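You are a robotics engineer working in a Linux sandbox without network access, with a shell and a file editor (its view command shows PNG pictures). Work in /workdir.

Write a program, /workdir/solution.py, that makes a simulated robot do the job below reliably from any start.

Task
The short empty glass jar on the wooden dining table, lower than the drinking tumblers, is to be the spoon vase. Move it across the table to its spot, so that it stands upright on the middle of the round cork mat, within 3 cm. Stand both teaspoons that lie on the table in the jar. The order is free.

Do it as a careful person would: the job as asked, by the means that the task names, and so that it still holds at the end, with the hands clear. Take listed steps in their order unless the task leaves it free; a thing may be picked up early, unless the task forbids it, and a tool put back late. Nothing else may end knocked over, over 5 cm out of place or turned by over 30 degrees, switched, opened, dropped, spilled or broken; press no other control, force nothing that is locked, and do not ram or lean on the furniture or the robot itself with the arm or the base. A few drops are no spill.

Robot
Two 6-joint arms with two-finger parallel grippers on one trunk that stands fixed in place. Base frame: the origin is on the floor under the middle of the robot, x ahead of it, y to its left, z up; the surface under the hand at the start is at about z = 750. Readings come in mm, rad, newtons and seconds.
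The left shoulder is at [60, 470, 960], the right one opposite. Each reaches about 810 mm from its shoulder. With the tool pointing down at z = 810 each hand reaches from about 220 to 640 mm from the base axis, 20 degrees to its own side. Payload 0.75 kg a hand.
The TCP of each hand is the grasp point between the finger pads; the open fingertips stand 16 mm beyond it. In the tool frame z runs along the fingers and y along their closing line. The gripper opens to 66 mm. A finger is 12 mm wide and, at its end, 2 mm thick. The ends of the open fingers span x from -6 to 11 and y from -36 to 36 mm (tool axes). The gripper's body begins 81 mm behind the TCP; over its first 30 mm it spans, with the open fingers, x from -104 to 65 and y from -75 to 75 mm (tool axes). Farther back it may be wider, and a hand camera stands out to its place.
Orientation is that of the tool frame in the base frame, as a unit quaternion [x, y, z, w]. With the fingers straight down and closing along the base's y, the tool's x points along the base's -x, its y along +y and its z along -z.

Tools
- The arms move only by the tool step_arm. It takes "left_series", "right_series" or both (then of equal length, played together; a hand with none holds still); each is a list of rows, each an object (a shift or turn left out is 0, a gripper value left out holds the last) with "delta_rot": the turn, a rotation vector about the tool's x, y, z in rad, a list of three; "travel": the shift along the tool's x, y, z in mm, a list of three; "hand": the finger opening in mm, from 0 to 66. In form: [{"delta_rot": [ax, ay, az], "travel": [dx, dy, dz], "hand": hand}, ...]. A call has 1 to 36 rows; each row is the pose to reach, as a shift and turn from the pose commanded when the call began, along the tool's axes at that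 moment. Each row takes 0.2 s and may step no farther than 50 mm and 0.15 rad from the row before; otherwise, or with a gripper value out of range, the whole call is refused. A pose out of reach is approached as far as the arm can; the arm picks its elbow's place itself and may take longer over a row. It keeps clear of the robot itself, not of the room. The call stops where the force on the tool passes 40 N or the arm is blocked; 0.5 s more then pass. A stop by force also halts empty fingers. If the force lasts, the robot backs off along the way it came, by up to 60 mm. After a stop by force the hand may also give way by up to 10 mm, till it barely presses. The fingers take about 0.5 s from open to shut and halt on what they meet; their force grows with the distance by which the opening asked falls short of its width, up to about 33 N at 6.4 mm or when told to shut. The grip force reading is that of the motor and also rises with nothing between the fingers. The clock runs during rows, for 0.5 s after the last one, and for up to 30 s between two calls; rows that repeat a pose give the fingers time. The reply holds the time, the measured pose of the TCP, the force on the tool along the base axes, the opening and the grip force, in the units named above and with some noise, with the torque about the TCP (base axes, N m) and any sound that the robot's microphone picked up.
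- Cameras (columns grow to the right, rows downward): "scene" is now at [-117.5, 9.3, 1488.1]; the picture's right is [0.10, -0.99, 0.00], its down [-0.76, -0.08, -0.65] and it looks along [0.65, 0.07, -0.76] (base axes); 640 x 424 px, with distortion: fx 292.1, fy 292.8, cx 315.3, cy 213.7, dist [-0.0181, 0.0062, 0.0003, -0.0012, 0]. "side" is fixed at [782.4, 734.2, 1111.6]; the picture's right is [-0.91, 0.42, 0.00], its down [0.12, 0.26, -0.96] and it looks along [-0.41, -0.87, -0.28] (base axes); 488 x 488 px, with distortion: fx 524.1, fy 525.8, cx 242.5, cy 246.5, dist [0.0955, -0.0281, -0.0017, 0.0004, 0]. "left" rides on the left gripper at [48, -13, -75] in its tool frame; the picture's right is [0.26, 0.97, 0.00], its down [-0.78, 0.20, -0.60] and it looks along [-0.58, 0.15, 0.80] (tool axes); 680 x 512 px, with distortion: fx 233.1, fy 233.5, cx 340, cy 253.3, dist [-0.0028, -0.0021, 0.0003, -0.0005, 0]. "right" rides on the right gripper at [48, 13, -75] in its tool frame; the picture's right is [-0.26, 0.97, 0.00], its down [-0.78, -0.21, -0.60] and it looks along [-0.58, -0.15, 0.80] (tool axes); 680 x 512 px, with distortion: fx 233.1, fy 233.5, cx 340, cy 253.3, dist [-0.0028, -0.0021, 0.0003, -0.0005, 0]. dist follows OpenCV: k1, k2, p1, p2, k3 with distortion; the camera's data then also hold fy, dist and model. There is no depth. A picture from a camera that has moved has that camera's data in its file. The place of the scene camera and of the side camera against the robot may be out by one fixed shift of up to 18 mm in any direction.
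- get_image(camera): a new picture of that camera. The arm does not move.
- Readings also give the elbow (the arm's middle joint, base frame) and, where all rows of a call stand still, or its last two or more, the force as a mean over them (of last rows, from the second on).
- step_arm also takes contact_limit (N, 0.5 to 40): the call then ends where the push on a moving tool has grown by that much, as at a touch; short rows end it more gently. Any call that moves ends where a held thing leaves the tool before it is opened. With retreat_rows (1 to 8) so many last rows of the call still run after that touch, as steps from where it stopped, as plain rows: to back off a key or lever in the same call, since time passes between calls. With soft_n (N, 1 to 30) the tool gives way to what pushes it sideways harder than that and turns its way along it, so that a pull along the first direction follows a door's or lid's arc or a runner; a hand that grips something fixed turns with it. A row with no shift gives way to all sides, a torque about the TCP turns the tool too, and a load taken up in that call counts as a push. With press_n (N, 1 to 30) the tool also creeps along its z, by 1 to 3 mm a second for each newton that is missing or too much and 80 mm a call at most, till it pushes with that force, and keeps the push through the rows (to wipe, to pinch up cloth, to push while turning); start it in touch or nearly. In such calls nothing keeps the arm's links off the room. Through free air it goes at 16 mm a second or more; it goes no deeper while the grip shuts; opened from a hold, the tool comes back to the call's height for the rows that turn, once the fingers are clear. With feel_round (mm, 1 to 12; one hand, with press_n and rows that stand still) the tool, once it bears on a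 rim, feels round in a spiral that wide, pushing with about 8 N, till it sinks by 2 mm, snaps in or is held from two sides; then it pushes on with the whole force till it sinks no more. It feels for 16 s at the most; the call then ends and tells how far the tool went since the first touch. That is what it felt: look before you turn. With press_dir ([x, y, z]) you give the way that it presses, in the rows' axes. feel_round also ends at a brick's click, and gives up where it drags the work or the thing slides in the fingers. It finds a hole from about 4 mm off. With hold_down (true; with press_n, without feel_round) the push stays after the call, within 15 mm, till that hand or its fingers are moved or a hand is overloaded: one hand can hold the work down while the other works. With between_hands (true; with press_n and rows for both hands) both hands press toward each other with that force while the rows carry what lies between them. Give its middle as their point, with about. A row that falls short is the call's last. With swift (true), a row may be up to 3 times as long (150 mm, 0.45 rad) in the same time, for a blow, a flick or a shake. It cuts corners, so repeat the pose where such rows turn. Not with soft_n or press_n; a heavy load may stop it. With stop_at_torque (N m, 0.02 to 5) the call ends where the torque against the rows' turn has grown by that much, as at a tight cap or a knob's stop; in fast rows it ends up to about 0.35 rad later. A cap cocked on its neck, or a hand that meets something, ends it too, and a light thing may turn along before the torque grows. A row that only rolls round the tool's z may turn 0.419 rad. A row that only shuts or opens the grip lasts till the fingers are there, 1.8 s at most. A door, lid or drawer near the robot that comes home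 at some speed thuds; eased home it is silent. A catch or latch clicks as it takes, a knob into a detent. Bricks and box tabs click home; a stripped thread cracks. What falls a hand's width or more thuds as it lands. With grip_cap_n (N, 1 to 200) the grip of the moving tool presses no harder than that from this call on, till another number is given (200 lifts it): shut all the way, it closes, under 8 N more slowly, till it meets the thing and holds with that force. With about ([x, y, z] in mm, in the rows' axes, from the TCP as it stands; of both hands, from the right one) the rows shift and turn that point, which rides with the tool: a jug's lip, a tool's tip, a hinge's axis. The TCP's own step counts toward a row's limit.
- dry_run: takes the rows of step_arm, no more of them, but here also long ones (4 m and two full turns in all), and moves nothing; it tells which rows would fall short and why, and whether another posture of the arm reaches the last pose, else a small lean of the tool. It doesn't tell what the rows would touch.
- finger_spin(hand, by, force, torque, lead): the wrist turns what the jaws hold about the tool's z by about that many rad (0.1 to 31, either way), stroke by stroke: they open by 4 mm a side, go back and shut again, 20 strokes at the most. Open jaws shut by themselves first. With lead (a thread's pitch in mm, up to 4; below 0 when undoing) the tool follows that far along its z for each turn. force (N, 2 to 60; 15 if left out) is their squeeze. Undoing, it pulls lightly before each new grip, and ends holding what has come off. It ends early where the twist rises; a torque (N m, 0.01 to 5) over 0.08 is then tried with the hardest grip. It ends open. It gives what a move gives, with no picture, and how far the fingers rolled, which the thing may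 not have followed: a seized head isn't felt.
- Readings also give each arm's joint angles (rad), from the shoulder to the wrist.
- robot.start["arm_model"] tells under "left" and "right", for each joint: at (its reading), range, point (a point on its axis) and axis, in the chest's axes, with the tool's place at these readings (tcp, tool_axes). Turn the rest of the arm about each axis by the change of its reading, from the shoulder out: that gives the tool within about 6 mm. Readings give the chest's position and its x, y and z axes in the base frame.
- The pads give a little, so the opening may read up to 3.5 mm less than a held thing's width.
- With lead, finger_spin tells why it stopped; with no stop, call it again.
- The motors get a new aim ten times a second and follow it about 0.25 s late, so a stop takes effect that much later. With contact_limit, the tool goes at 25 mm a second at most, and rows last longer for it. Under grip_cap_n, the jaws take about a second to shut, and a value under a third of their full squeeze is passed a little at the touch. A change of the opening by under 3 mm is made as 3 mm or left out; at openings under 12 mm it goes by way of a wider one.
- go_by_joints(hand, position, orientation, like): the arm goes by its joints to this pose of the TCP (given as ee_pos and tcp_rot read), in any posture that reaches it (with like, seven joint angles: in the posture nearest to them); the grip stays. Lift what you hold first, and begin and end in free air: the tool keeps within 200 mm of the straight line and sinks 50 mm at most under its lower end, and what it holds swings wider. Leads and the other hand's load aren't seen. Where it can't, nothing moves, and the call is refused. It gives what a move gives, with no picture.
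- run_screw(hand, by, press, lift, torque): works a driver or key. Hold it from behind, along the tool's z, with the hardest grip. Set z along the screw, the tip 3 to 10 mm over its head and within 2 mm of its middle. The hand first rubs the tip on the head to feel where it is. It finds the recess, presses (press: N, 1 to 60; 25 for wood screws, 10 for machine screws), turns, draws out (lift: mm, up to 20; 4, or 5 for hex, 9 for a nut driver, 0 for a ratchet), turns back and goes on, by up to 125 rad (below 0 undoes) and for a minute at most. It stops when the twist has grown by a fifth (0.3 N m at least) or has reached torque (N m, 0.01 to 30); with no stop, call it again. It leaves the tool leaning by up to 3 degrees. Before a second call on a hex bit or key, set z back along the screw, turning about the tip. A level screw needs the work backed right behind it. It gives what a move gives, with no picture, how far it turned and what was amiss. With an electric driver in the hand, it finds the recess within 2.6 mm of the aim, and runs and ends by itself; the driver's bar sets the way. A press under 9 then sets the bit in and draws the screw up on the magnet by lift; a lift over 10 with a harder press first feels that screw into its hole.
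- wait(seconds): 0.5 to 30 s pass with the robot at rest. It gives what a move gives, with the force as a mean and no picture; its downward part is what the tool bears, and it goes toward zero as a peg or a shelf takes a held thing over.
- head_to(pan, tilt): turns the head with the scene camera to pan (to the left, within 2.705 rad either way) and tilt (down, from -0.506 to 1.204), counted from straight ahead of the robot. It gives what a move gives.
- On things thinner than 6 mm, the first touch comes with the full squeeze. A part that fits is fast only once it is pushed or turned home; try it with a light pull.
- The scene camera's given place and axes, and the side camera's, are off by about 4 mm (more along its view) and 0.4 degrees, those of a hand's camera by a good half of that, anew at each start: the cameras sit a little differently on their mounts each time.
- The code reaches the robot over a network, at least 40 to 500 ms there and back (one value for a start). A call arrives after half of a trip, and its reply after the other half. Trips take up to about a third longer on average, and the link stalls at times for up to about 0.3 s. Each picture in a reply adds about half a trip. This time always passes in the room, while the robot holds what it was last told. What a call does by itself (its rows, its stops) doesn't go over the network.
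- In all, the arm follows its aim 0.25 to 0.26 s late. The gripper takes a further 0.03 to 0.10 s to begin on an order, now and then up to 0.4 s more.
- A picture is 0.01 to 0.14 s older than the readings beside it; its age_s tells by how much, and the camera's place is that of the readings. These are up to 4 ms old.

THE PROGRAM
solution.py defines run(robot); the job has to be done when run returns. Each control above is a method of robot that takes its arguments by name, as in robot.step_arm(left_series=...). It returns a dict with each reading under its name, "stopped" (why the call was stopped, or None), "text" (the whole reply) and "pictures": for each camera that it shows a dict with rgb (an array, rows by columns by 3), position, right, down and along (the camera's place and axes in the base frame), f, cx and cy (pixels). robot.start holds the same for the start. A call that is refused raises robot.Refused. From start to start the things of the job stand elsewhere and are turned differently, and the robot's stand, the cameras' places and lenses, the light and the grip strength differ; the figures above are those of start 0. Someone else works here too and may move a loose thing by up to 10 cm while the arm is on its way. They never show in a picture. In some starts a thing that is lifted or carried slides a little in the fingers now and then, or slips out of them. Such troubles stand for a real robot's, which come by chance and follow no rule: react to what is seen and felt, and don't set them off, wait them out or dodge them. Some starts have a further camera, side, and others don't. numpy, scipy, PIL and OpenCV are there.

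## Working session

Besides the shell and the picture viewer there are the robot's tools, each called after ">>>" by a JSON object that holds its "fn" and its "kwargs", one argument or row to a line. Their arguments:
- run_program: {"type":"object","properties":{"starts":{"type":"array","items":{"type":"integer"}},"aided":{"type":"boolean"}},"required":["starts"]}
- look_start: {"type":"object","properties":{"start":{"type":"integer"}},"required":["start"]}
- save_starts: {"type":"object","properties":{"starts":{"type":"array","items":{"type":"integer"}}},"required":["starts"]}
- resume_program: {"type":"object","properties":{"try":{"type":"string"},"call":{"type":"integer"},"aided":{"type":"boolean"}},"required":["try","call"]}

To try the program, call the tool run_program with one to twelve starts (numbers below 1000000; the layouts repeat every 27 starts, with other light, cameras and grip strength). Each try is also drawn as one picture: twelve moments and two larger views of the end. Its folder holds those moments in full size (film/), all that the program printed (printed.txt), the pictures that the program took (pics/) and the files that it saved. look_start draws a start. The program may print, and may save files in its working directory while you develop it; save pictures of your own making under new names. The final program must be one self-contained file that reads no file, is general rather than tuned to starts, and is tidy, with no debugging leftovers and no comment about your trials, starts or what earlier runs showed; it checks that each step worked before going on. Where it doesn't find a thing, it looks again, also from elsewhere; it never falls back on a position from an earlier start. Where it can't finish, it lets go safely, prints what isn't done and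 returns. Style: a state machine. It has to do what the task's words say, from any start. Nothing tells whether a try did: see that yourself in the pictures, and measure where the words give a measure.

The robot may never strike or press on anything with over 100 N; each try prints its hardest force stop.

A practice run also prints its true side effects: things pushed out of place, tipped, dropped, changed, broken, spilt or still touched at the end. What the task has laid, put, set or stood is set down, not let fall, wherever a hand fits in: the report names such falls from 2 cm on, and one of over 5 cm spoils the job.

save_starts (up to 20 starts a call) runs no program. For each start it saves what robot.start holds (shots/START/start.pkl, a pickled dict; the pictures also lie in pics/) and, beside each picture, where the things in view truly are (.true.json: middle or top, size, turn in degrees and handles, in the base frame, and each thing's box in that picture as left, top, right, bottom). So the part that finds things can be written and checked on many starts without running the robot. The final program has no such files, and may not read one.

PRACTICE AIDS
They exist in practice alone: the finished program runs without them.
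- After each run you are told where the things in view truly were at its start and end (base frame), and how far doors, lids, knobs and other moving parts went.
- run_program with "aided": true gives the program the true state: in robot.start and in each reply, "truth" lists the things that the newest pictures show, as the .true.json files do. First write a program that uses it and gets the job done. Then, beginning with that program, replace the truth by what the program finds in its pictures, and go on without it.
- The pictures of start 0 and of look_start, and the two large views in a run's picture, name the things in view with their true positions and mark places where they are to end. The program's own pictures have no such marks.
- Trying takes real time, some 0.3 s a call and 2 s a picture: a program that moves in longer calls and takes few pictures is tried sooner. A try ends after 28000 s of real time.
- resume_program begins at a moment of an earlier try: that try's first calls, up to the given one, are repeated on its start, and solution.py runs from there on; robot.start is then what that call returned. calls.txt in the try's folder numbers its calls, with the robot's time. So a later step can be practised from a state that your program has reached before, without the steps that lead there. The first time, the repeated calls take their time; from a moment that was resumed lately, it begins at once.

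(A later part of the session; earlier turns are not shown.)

>>> {"fn": "run_program", "kwargs": {
  "starts": [143,144,145,146,147,148,149,150,151,152,153,154],
  "aided": false
}}

```text
start 143: the program ran to its end; ended at 286 s after 128 calls; force stops 0; side effects: none; picture: runs/027_start143/film.png
truly, at the start (base frame, mm): empty jelly jar middle [625.0, -200.0, 794.0], turned 94.0 degrees; cork trivet middle [523.0, -11.0, 756.0], turned 124.0 degrees; teaspoon middle [613.0, 308.0, 753.0], turned -130.0 degrees; window stand middle [3310.0, 2550.0, 390.0], turned 0.0 degrees; teaspoon middle [421.0, -306.0, 753.0], turned -14.0 degrees
truly, at the end (base frame, mm): empty jelly jar middle [526.0, -10.0, 806.0], turned 115.0 degrees; cork trivet middle [523.0, -11.0, 756.0], turned 124.0 degrees; teaspoon middle [529.0, -14.0, 830.0], turned 141.0 degrees; window stand middle [3310.0, 2550.0, 390.0], turned 0.0 degrees; teaspoon middle [537.0, -9.0, 830.0], turned -142.0 degrees; napkin middle [460.0, -500.0, 752.0], its own corners [[536.0, -577.0, 751.0], [537.0, -570.0, 752.0], [531.0, -572.0, 753.0], [530.0, -573.0, 754.0]], 26% lying open
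The jar is on the mat, and both teaspoons stand in it.

start 144: the program ran to its end; ended at 280 s after 127 calls; force stops 0; side effects: none; picture: runs/027_start144/film.png
truly, at the start (base frame, mm): empty jelly jar middle [528.0, -334.0, 794.0], turned -159.0 degrees; cork trivet middle [550.0, -34.0, 756.0], turned 63.0 degrees; teaspoon middle [629.0, 177.0, 753.0], turned -71.0 degrees; window stand middle [3209.0, 2501.0, 390.0], turned 0.0 degrees; teaspoon middle [467.0, -203.0, 753.0], turned 156.0 degrees
truly, at the end (base frame, mm): empty jelly jar middle [548.0, -34.0, 806.0], turned -163.0 degrees; cork trivet middle [550.0, -34.0, 756.0], turned 63.0 degrees; teaspoon middle [550.0, -42.0, 830.0], turned 140.0 degrees; teaspoon middle [557.0, -30.0, 829.0], turned -125.0 degrees; napkin middle [360.0, -550.0, 752.0], its own corners [[436.0, -627.0, 751.0], [437.0, -620.0, 752.0], [432.0, -622.0, 753.0], [430.0, -623.0, 754.0]], 26% lying open; fork middle [500.0, -530.0, 752.0], turned 90.0 degrees
The jar is on the mat, and both teaspoons stand in it.

start 145: the program ran to its end; ended at 344 s after 148 calls; force stops 0; side effects: none; picture: runs/027_start145/film.png
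truly, at the start (base frame, mm): empty jelly jar middle [446.0, -381.0, 794.0], turned -69.0 degrees; cork trivet middle [424.0, -103.0, 756.0], turned -21.0 degrees; teaspoon middle [521.0, 111.0, 753.0], turned -57.0 degrees; teaspoon middle [571.0, -369.0, 753.0], turned 99.0 degrees; napkin middle [410.0, -600.0, 752.0], its own corners [[486.0, -677.0, 751.0], [487.0, -670.0, 752.0], [482.0, -672.0, 753.0], [480.0, -673.0, 754.0]], 26% lying open
truly, at the end (base frame, mm): empty jelly jar middle [425.0, -103.0, 806.0], turned -67.0 degrees; cork trivet middle [424.0, -103.0, 756.0], turned -21.0 degrees; teaspoon middle [437.0, -103.0, 831.0], turned 140.0 degrees; teaspoon middle [431.0, -99.0, 830.0], turned -177.0 degrees; napkin middle [410.0, -600.0, 752.0], its own corners [[486.0, -677.0, 751.0], [487.0, -670.0, 752.0], [482.0, -672.0, 753.0], [480.0, -673.0, 754.0]], 26% lying open; fork middle [550.0, -580.0, 752.0], turned 90.0 degrees
The jar is on the mat. Both teaspoons were stood in it and none lies on the table, but only one handle can be made out.

start 146: the program ran to its end; ended at 312 s after 149 calls; force stops 0; side effects: none; picture: runs/027_start146/film.png
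truly, at the start (base frame, mm): empty jelly jar middle [634.0, -338.0, 794.0], turned 57.0 degrees; cork trivet middle [551.0, -61.0, 756.0], turned -116.0 degrees; teaspoon middle [562.0, 213.0, 753.0], turned -19.0 degrees; window stand middle [3260.0, 2500.0, 390.0], turned 0.0 degrees; teaspoon middle [542.0, -231.0, 753.0], turned -2.0 degrees; napkin middle [410.0, -550.0, 752.0], its own corners [[486.0, -627.0, 751.0], [487.0, -620.0, 752.0], [481.0, -622.0, 753.0], [480.0, -623.0, 754.0]], 26% lying open
truly, at the end (base frame, mm): empty jelly jar middle [550.0, -60.0, 806.0], turned 66.0 degrees; cork trivet middle [551.0, -61.0, 756.0], turned -116.0 degrees; teaspoon middle [552.0, -66.0, 830.0], turned 136.0 degrees; teaspoon middle [560.0, -58.0, 829.0], turned -140.0 degrees; napkin middle [410.0, -550.0, 752.0], its own corners [[486.0, -627.0, 751.0], [487.0, -620.0, 752.0], [481.0, -622.0, 753.0], [480.0, -623.0, 754.0]], 26% lying open; fork middle [550.0, -530.0, 752.0], turned 90.0 degrees
Setback: the right arm stopped in row 2 (right hand): the held thing left the tool; the commanded pose is now the measured one.
The jar is on the mat, and both teaspoons stand in it.

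start 147: the program ran to its end; ended at 271 s after 124 calls; force stops 0; side effects: none; picture: runs/027_start147/film.png
truly, at the start (base frame, mm): empty jelly jar middle [376.0, -353.0, 794.0], turned 141.0 degrees; cork trivet middle [369.0, -103.0, 756.0], turned 76.0 degrees; teaspoon middle [393.0, 49.0, 753.0], turned 179.0 degrees; teaspoon middle [480.0, -315.0, 753.0], turned 97.0 degrees; napkin middle [360.0, -550.0, 752.0], its own corners [[436.0, -627.0, 751.0], [437.0, -620.0, 752.0], [431.0, -622.0, 753.0], [430.0, -623.0, 754.0]], 26% lying open
truly, at the end (base frame, mm): empty jelly jar middle [371.0, -102.0, 806.0], turned 141.0 degrees; cork trivet middle [369.0, -103.0, 756.0], turned 76.0 degrees; teaspoon middle [379.0, -107.0, 830.0], turned 111.0 degrees; window stand middle [3210.0, 2500.0, 390.0], turned 0.0 degrees; teaspoon middle [376.0, -95.0, 830.0], turned -159.0 degrees; napkin middle [360.0, -550.0, 752.0], its own corners [[436.0, -627.0, 751.0], [437.0, -620.0, 752.0], [431.0, -622.0, 753.0], [430.0, -623.0, 754.0]], 26% lying open; fork middle [500.0, -530.0, 752.0], turned 90.0 degrees
The jar is on the mat, and both teaspoons stand in it.

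start 148: the program ran to its end; ended at 309 s after 133 calls; force stops 0; side effects: none; picture: runs/027_start148/film.png
truly, at the start (base frame, mm): empty jelly jar middle [455.0, -325.0, 794.0], turned -87.0 degrees; cork trivet middle [538.0, -22.0, 756.0], turned 67.0 degrees; teaspoon middle [416.0, 269.0, 753.0], turned -59.0 degrees; window stand middle [3310.0, 2500.0, 390.0], turned 0.0 degrees; teaspoon middle [387.0, -190.0, 753.0], turned 180.0 degrees; pepper shaker middle [587.0, -210.0, 792.0], turned 90.0 degrees; salt shaker middle [587.0, -270.0, 792.0], turned 90.0 degrees
truly, at the end (base frame, mm): empty jelly jar middle [539.0, -21.0, 806.0], turned -94.0 degrees; cork trivet middle [538.0, -22.0, 756.0], turned 67.0 degrees; teaspoon middle [546.0, -26.0, 829.0], turned 125.0 degrees; window stand middle [3310.0, 2500.0, 390.0], turned 0.0 degrees; teaspoon middle [538.0, -11.0, 830.0], turned -130.0 degrees; napkin middle [460.0, -550.0, 752.0], its own corners [[536.0, -627.0, 751.0], [537.0, -620.0, 752.0], [531.0, -622.0, 753.0], [530.0, -623.0, 754.0]], 26% lying open; fork middle [600.0, -530.0, 752.0], turned 90.0 degrees
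The jar is on the mat, and both teaspoons stand in it.

start 149: the program ran to its end; ended at 356 s after 152 calls; force stops 0; side effects: none; picture: runs/027_start149/film.png
truly, at the start (base frame, mm): empty jelly jar middle [653.0, -327.0, 794.0], turned 90.0 degrees; cork trivet middle [531.0, -45.0, 756.0], turned 159.0 degrees; teaspoon middle [508.0, 184.0, 753.0], turned 101.0 degrees; teaspoon middle [452.0, -307.0, 753.0], turned 141.0 degrees; napkin middle [410.0, -550.0, 752.0], its own corners [[486.0, -627.0, 751.0], [487.0, -620.0, 752.0], [481.0, -622.0, 753.0], [480.0, -623.0, 754.0]], 26% lying open; fork middle [550.0, -530.0, 752.0], turned 90.0 degrees; salt shaker middle [721.0, -270.0, 792.0], turned 90.0 degrees; pepper shaker middle [721.0, -210.0, 792.0], turned 90.0 degrees
truly, at the end (base frame, mm): empty jelly jar middle [531.0, -44.0, 806.0], turned 119.0 degrees; cork trivet middle [531.0, -45.0, 756.0], turned 159.0 degrees; teaspoon middle [543.0, -49.0, 831.0], turned 116.0 degrees; teaspoon middle [539.0, -41.0, 829.0], turned 179.0 degrees; napkin middle [410.0, -550.0, 752.0], its own corners [[486.0, -627.0, 751.0], [487.0, -620.0, 752.0], [481.0, -622.0, 753.0], [480.0, -623.0, 754.0]], 26% lying open; fork middle [550.0, -530.0, 752.0], turned 90.0 degrees
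Setback: the left arm stopped in row 5 (left hand): the held thing left the tool; the commanded pose is now the measured one.
The jar is on the mat, and both teaspoons stand in it.

start 150: the program ran to its end; ended at 281 s after 130 calls; force stops 0; side effects: none; picture: runs/027_start150/film.png
truly, at the start (base frame, mm): empty jelly jar middle [570.0, -239.0, 794.0], turned -139.0 degrees; cork trivet middle [487.0, 18.0, 756.0], turned 121.0 degrees; teaspoon middle [481.0, 224.0, 753.0], turned -157.0 degrees; window stand middle [3260.0, 2550.0, 390.0], turned 0.0 degrees; teaspoon middle [435.0, -171.0, 753.0], turned -165.0 degrees; napkin middle [410.0, -500.0, 752.0], its own corners [[486.0, -577.0, 751.0], [487.0, -570.0, 752.0], [481.0, -572.0, 753.0], [480.0, -573.0, 754.0]], 26% lying open
truly, at the end (base frame, mm): empty jelly jar middle [491.0, 18.0, 806.0], turned -140.0 degrees; cork trivet middle [487.0, 18.0, 756.0], turned 121.0 degrees; teaspoon middle [500.0, 13.0, 829.0], turned 118.0 degrees; window stand middle [3260.0, 2550.0, 390.0], turned 0.0 degrees; teaspoon middle [494.0, 26.0, 830.0], turned -146.0 degrees; napkin middle [410.0, -500.0, 752.0], its own corners [[486.0, -577.0, 751.0], [487.0, -570.0, 752.0], [481.0, -572.0, 753.0], [480.0, -573.0, 754.0]], 26% lying open; fork middle [550.0, -480.0, 752.0], turned 90.0 degrees
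The jar is on the mat, and both teaspoons stand in it.

start 151: the program ran to its end; ended at 432 s after 218 calls; force stops 0; side effects: none; picture: runs/027_start151/film.png
truly, at the start (base frame, mm): empty jelly jar middle [427.0, -299.0, 794.0], turned -17.0 degrees; cork trivet middle [440.0, 33.0, 756.0], turned -23.0 degrees; teaspoon middle [490.0, 223.0, 753.0], turned -84.0 degrees; teaspoon middle [472.0, -174.0, 753.0], turned 171.0 degrees; salt shaker middle [602.0, -270.0, 792.0], turned 90.0 degrees; pepper shaker middle [602.0, -210.0, 792.0], turned 90.0 degrees
truly, at the end (base frame, mm): empty jelly jar middle [441.0, 33.0, 806.0], turned -24.0 degrees; cork trivet middle [440.0, 33.0, 756.0], turned -23.0 degrees; teaspoon middle [444.0, 25.0, 830.0], turned 151.0 degrees; teaspoon middle [447.0, 40.0, 829.0], turned -109.0 degrees; napkin middle [460.0, -550.0, 752.0], its own corners [[536.0, -627.0, 751.0], [537.0, -620.0, 752.0], [532.0, -622.0, 753.0], [530.0, -623.0, 754.0]], 26% lying open; fork middle [600.0, -530.0, 752.0], turned 90.0 degrees
Setback: the right arm stopped in row 7 (right hand): the held thing left the tool; the commanded pose is now the measured one.
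Setback: the fingers do not get round the jar's neck.
Setback: the right arm stopped in row 4 (right hand): the held thing left the tool; the commanded pose is now the measured one.
Setback: the spoon has moved.
The jar is on the mat, and both teaspoons stand in it.

start 152: the program ran to its end; ended at 257 s after 125 calls; force stops 0; side effects: none; picture: runs/027_start152/film.png
truly, at the start (base frame, mm): empty jelly jar middle [553.0, -354.0, 794.0], turned 10.0 degrees; cork trivet middle [529.0, -40.0, 756.0], turned 4.0 degrees; teaspoon middle [514.0, 209.0, 753.0], turned 103.0 degrees; teaspoon middle [474.0, -207.0, 753.0], turned -167.0 degrees
truly, at the end (base frame, mm): empty jelly jar middle [532.0, -41.0, 806.0], turned 11.0 degrees; cork trivet middle [529.0, -40.0, 756.0], turned 4.0 degrees; teaspoon middle [532.0, -50.0, 830.0], turned 134.0 degrees; teaspoon middle [540.0, -37.0, 829.0], turned -127.0 degrees; napkin middle [460.0, -600.0, 752.0], its own corners [[536.0, -677.0, 751.0], [537.0, -670.0, 752.0], [532.0, -672.0, 753.0], [530.0, -673.0, 754.0]], 26% lying open; fork middle [600.0, -580.0, 752.0], turned 90.0 degrees
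The jar is on the mat, and both teaspoons stand in it.

start 153: the program ran to its end; ended at 357 s after 156 calls; force stops 0; side effects: none; picture: runs/027_start153/film.png
truly, at the start (base frame, mm): empty jelly jar middle [476.0, -324.0, 794.0], turned 105.0 degrees; cork trivet middle [468.0, 40.0, 756.0], turned -87.0 degrees; teaspoon middle [409.0, 205.0, 753.0], turned -66.0 degrees; teaspoon middle [511.0, -190.0, 753.0], turned 7.0 degrees; napkin middle [360.0, -500.0, 752.0], its own corners [[436.0, -577.0, 751.0], [437.0, -570.0, 752.0], [431.0, -572.0, 753.0], [430.0, -573.0, 754.0]], 26% lying open; fork middle [500.0, -480.0, 752.0], turned 90.0 degrees; supper plate middle [650.0, -480.0, 761.0], turned 90.0 degrees; salt shaker middle [721.0, -220.0, 792.0], turned 90.0 degrees
truly, at the end (base frame, mm): empty jelly jar middle [470.0, 42.0, 806.0], turned 107.0 degrees; cork trivet middle [468.0, 40.0, 756.0], turned -87.0 degrees; teaspoon middle [477.0, 35.0, 829.0], turned 108.0 degrees; teaspoon middle [475.0, 48.0, 830.0], turned -162.0 degrees; napkin middle [360.0, -500.0, 752.0], its own corners [[436.0, -577.0, 751.0], [437.0, -570.0, 752.0], [431.0, -572.0, 753.0], [430.0, -573.0, 754.0]], 26% lying open; fork middle [500.0, -480.0, 752.0], turned 90.0 degrees
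Setback: the left arm stopped in row 6 (left hand): the held thing left the tool; the commanded pose is now the measured one.
The jar is on the mat, and both teaspoons stand in it.

start 154: the program ran to its end; ended at 270 s after 129 calls; force stops 0; side effects: none; picture: runs/027_start154/film.png
truly, at the start (base frame, mm): empty jelly jar middle [473.0, -377.0, 794.0], turned -166.0 degrees; cork trivet middle [610.0, -80.0, 756.0], turned -80.0 degrees; teaspoon middle [508.0, 132.0, 753.0], turned -146.0 degrees; teaspoon middle [337.0, -178.0, 753.0], turned 10.0 degrees; napkin middle [360.0, -550.0, 752.0], its own corners [[436.0, -627.0, 751.0], [437.0, -620.0, 752.0], [431.0, -622.0, 753.0], [430.0, -623.0, 754.0]], 26% lying open; fork middle [500.0, -530.0, 752.0], turned 90.0 degrees; salt shaker middle [671.0, -270.0, 792.0], turned 90.0 degrees
truly, at the end (base frame, mm): empty jelly jar middle [612.0, -80.0, 806.0], turned 172.0 degrees; cork trivet middle [610.0, -80.0, 756.0], turned -80.0 degrees; teaspoon middle [623.0, -86.0, 830.0], turned 116.0 degrees; window stand middle [3210.0, 2500.0, 390.0], turned 0.0 degrees; teaspoon middle [619.0, -79.0, 830.0], turned -171.0 degrees; napkin middle [360.0, -550.0, 752.0], its own corners [[436.0, -627.0, 751.0], [437.0, -620.0, 752.0], [431.0, -622.0, 753.0], [430.0, -623.0, 754.0]], 26% lying open; fork middle [500.0, -530.0, 752.0], turned 90.0 degrees
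The jar is on the mat, and both teaspoons stand in it.
```

```bash
cd /workdir && cmp solution.py runs/027_start154/solution.py && echo "solution.py is the tried file"; grep -c "left the tool" runs/02[57]_*/printed.txt | grep -v ':0'; cat runs/02[57]_*/printed.txt | sed 's/stopped in row.*left the tool.*/slip/' | sort | uniq -c; python3 - <<'E'
import cv2,numpy as np,glob,json
mats={131:(399,-77),132:(457,-52),133:(448,-50),134:(376,-52),135:(616,-47),136:(598,-49),137:(436,-15),138:(415,-65),139:(476,-96),140:(485,5),141:(409,-119),142:(483,113),143:(523,-11),144:(550,-34),145:(424,-103),146:(551,-61),147:(369,-103),148:(538,-22),149:(531,-45),150:(487,18),151:(440,33),152:(529,-40),153:(468,40),154:(610,-80)}
L=[]
for s,m in mats.items():
    f=sorted(glob.glob(f'runs/02[57]_start{s}/pics/*_scene.png'))[-1]; j=json.load(open(f[:-4]+'.json')); j=j.get('camera',j) if isinstance(j.get('camera'),dict) else j
    d=np.r_[m,815.]-j['position']; z=d@j['along']; u=int(j['cx']+j['f']*(d@j['right'])/z); v=int(j['cy']+j['f']*(d@j['down'])/z)
    a=cv2.resize(cv2.imread(f)[v-40:v+40,u-36:u+36],(216,240),interpolation=cv2.INTER_CUBIC); cv2.putText(a,str(s),(4,16),0,.6,(0,255,255),2); L.append(a)
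cv2.imwrite('v/a.jpg',np.vstack([np.hstack(L[i:i+6]) for i in range(0,24,6)]),[1,90])
E
```

```text
solution.py is the tried file
runs/025_start131/printed.txt:1
runs/025_start136/printed.txt:1
runs/025_start140/printed.txt:4
runs/027_start146/printed.txt:1
runs/027_start149/printed.txt:1
runs/027_start151/printed.txt:2
runs/027_start153/printed.txt:1
      2 Setback: the fingers do not get round the jar's neck.
      3 Setback: the jar does not show where it was.
      4 Setback: the left arm slip
      7 Setback: the right arm slip
      1 Setback: the spoon does not come over the jar's mouth.
      3 Setback: the spoon has moved.
     22 The jar is on the mat, and both teaspoons stand in it.
      2 The jar is on the mat. Both teaspoons were stood in it and none lies on the table, but only one handle can be made out.
```

View /workdir/v/a.jpg

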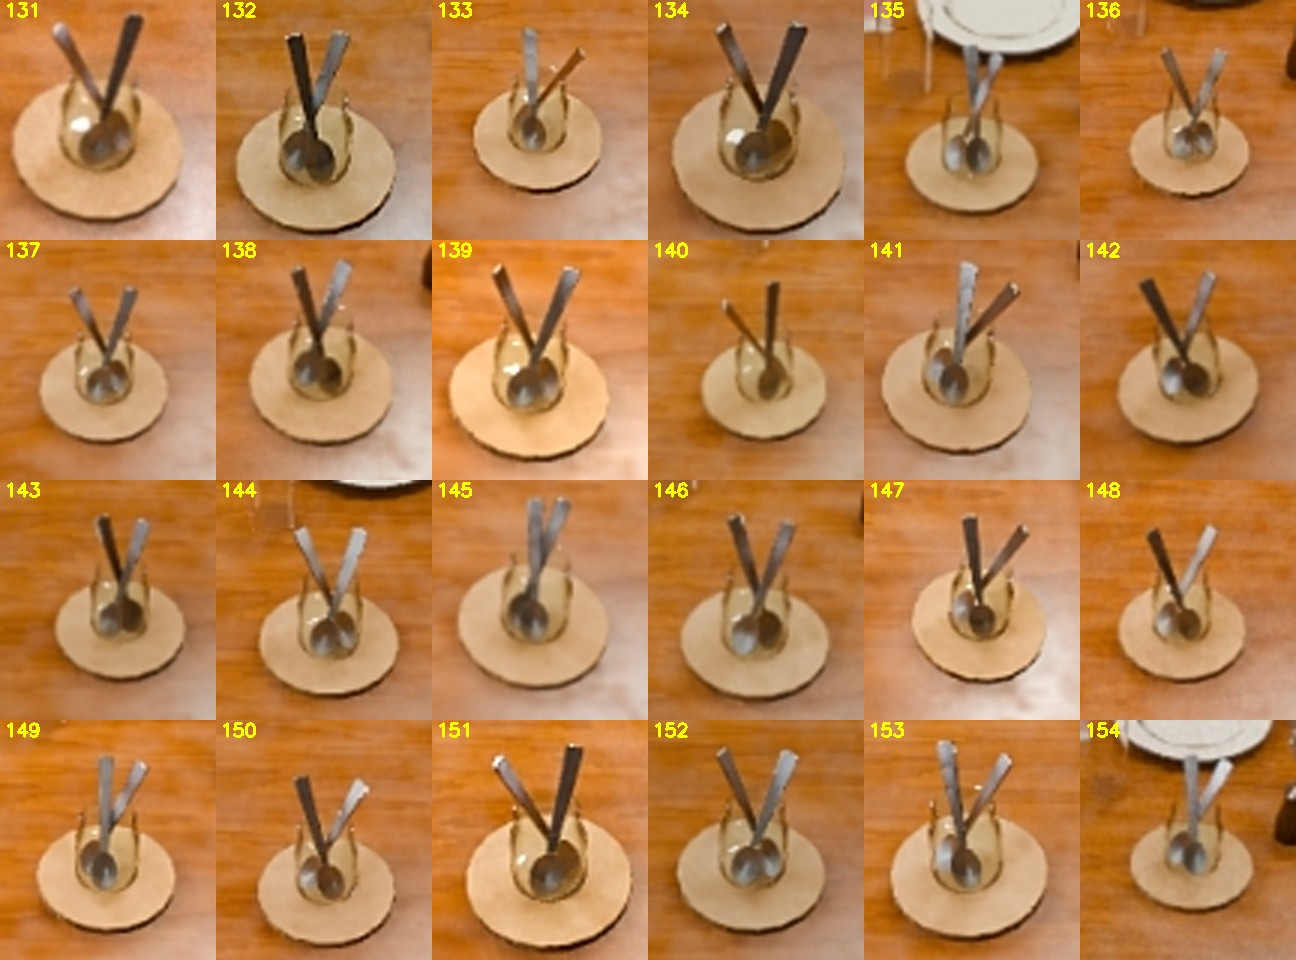

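View /workdir/runs/027_start151/film.png

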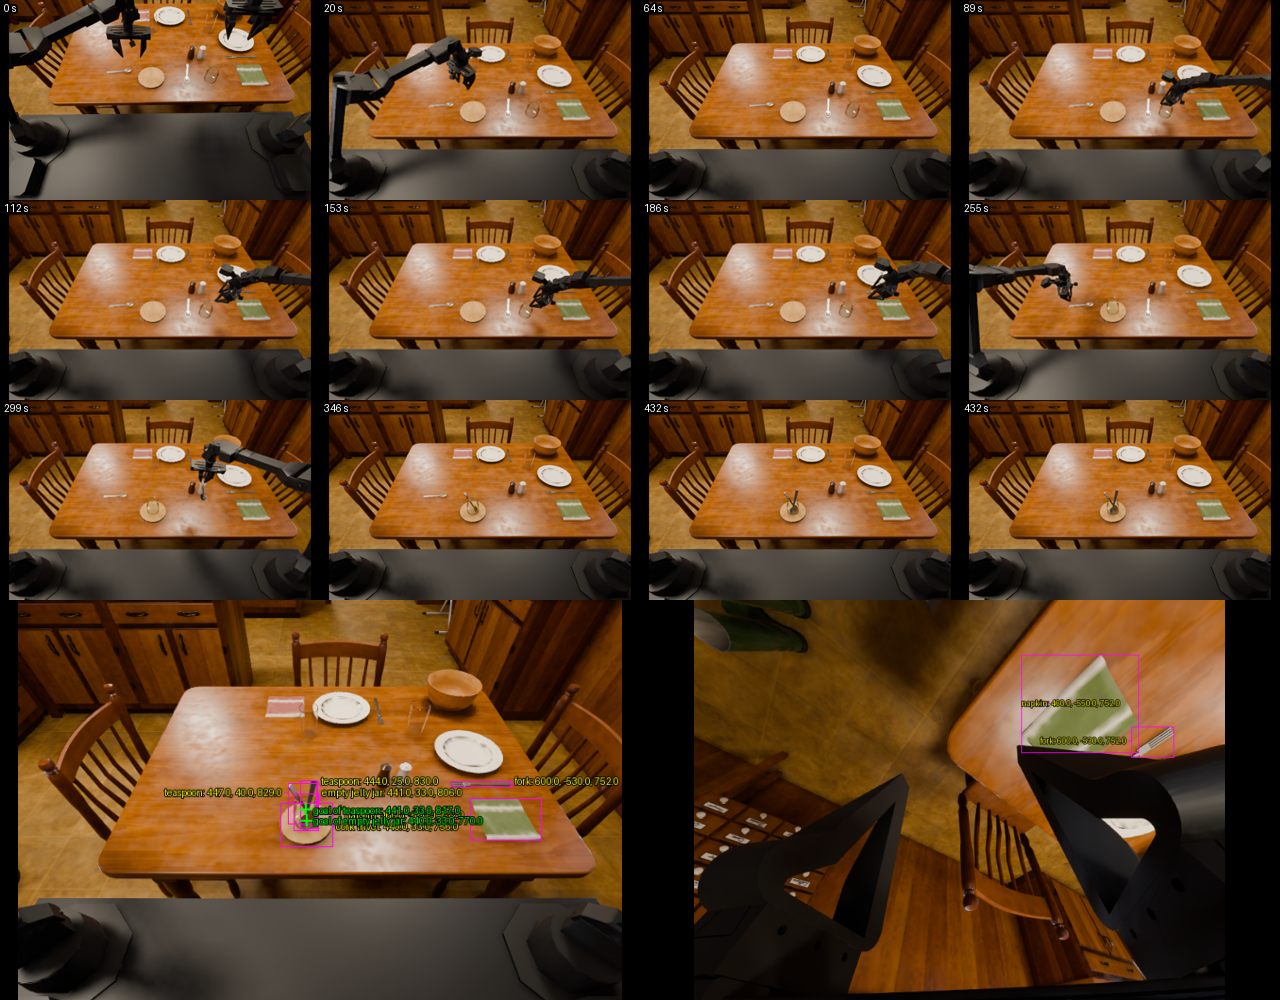

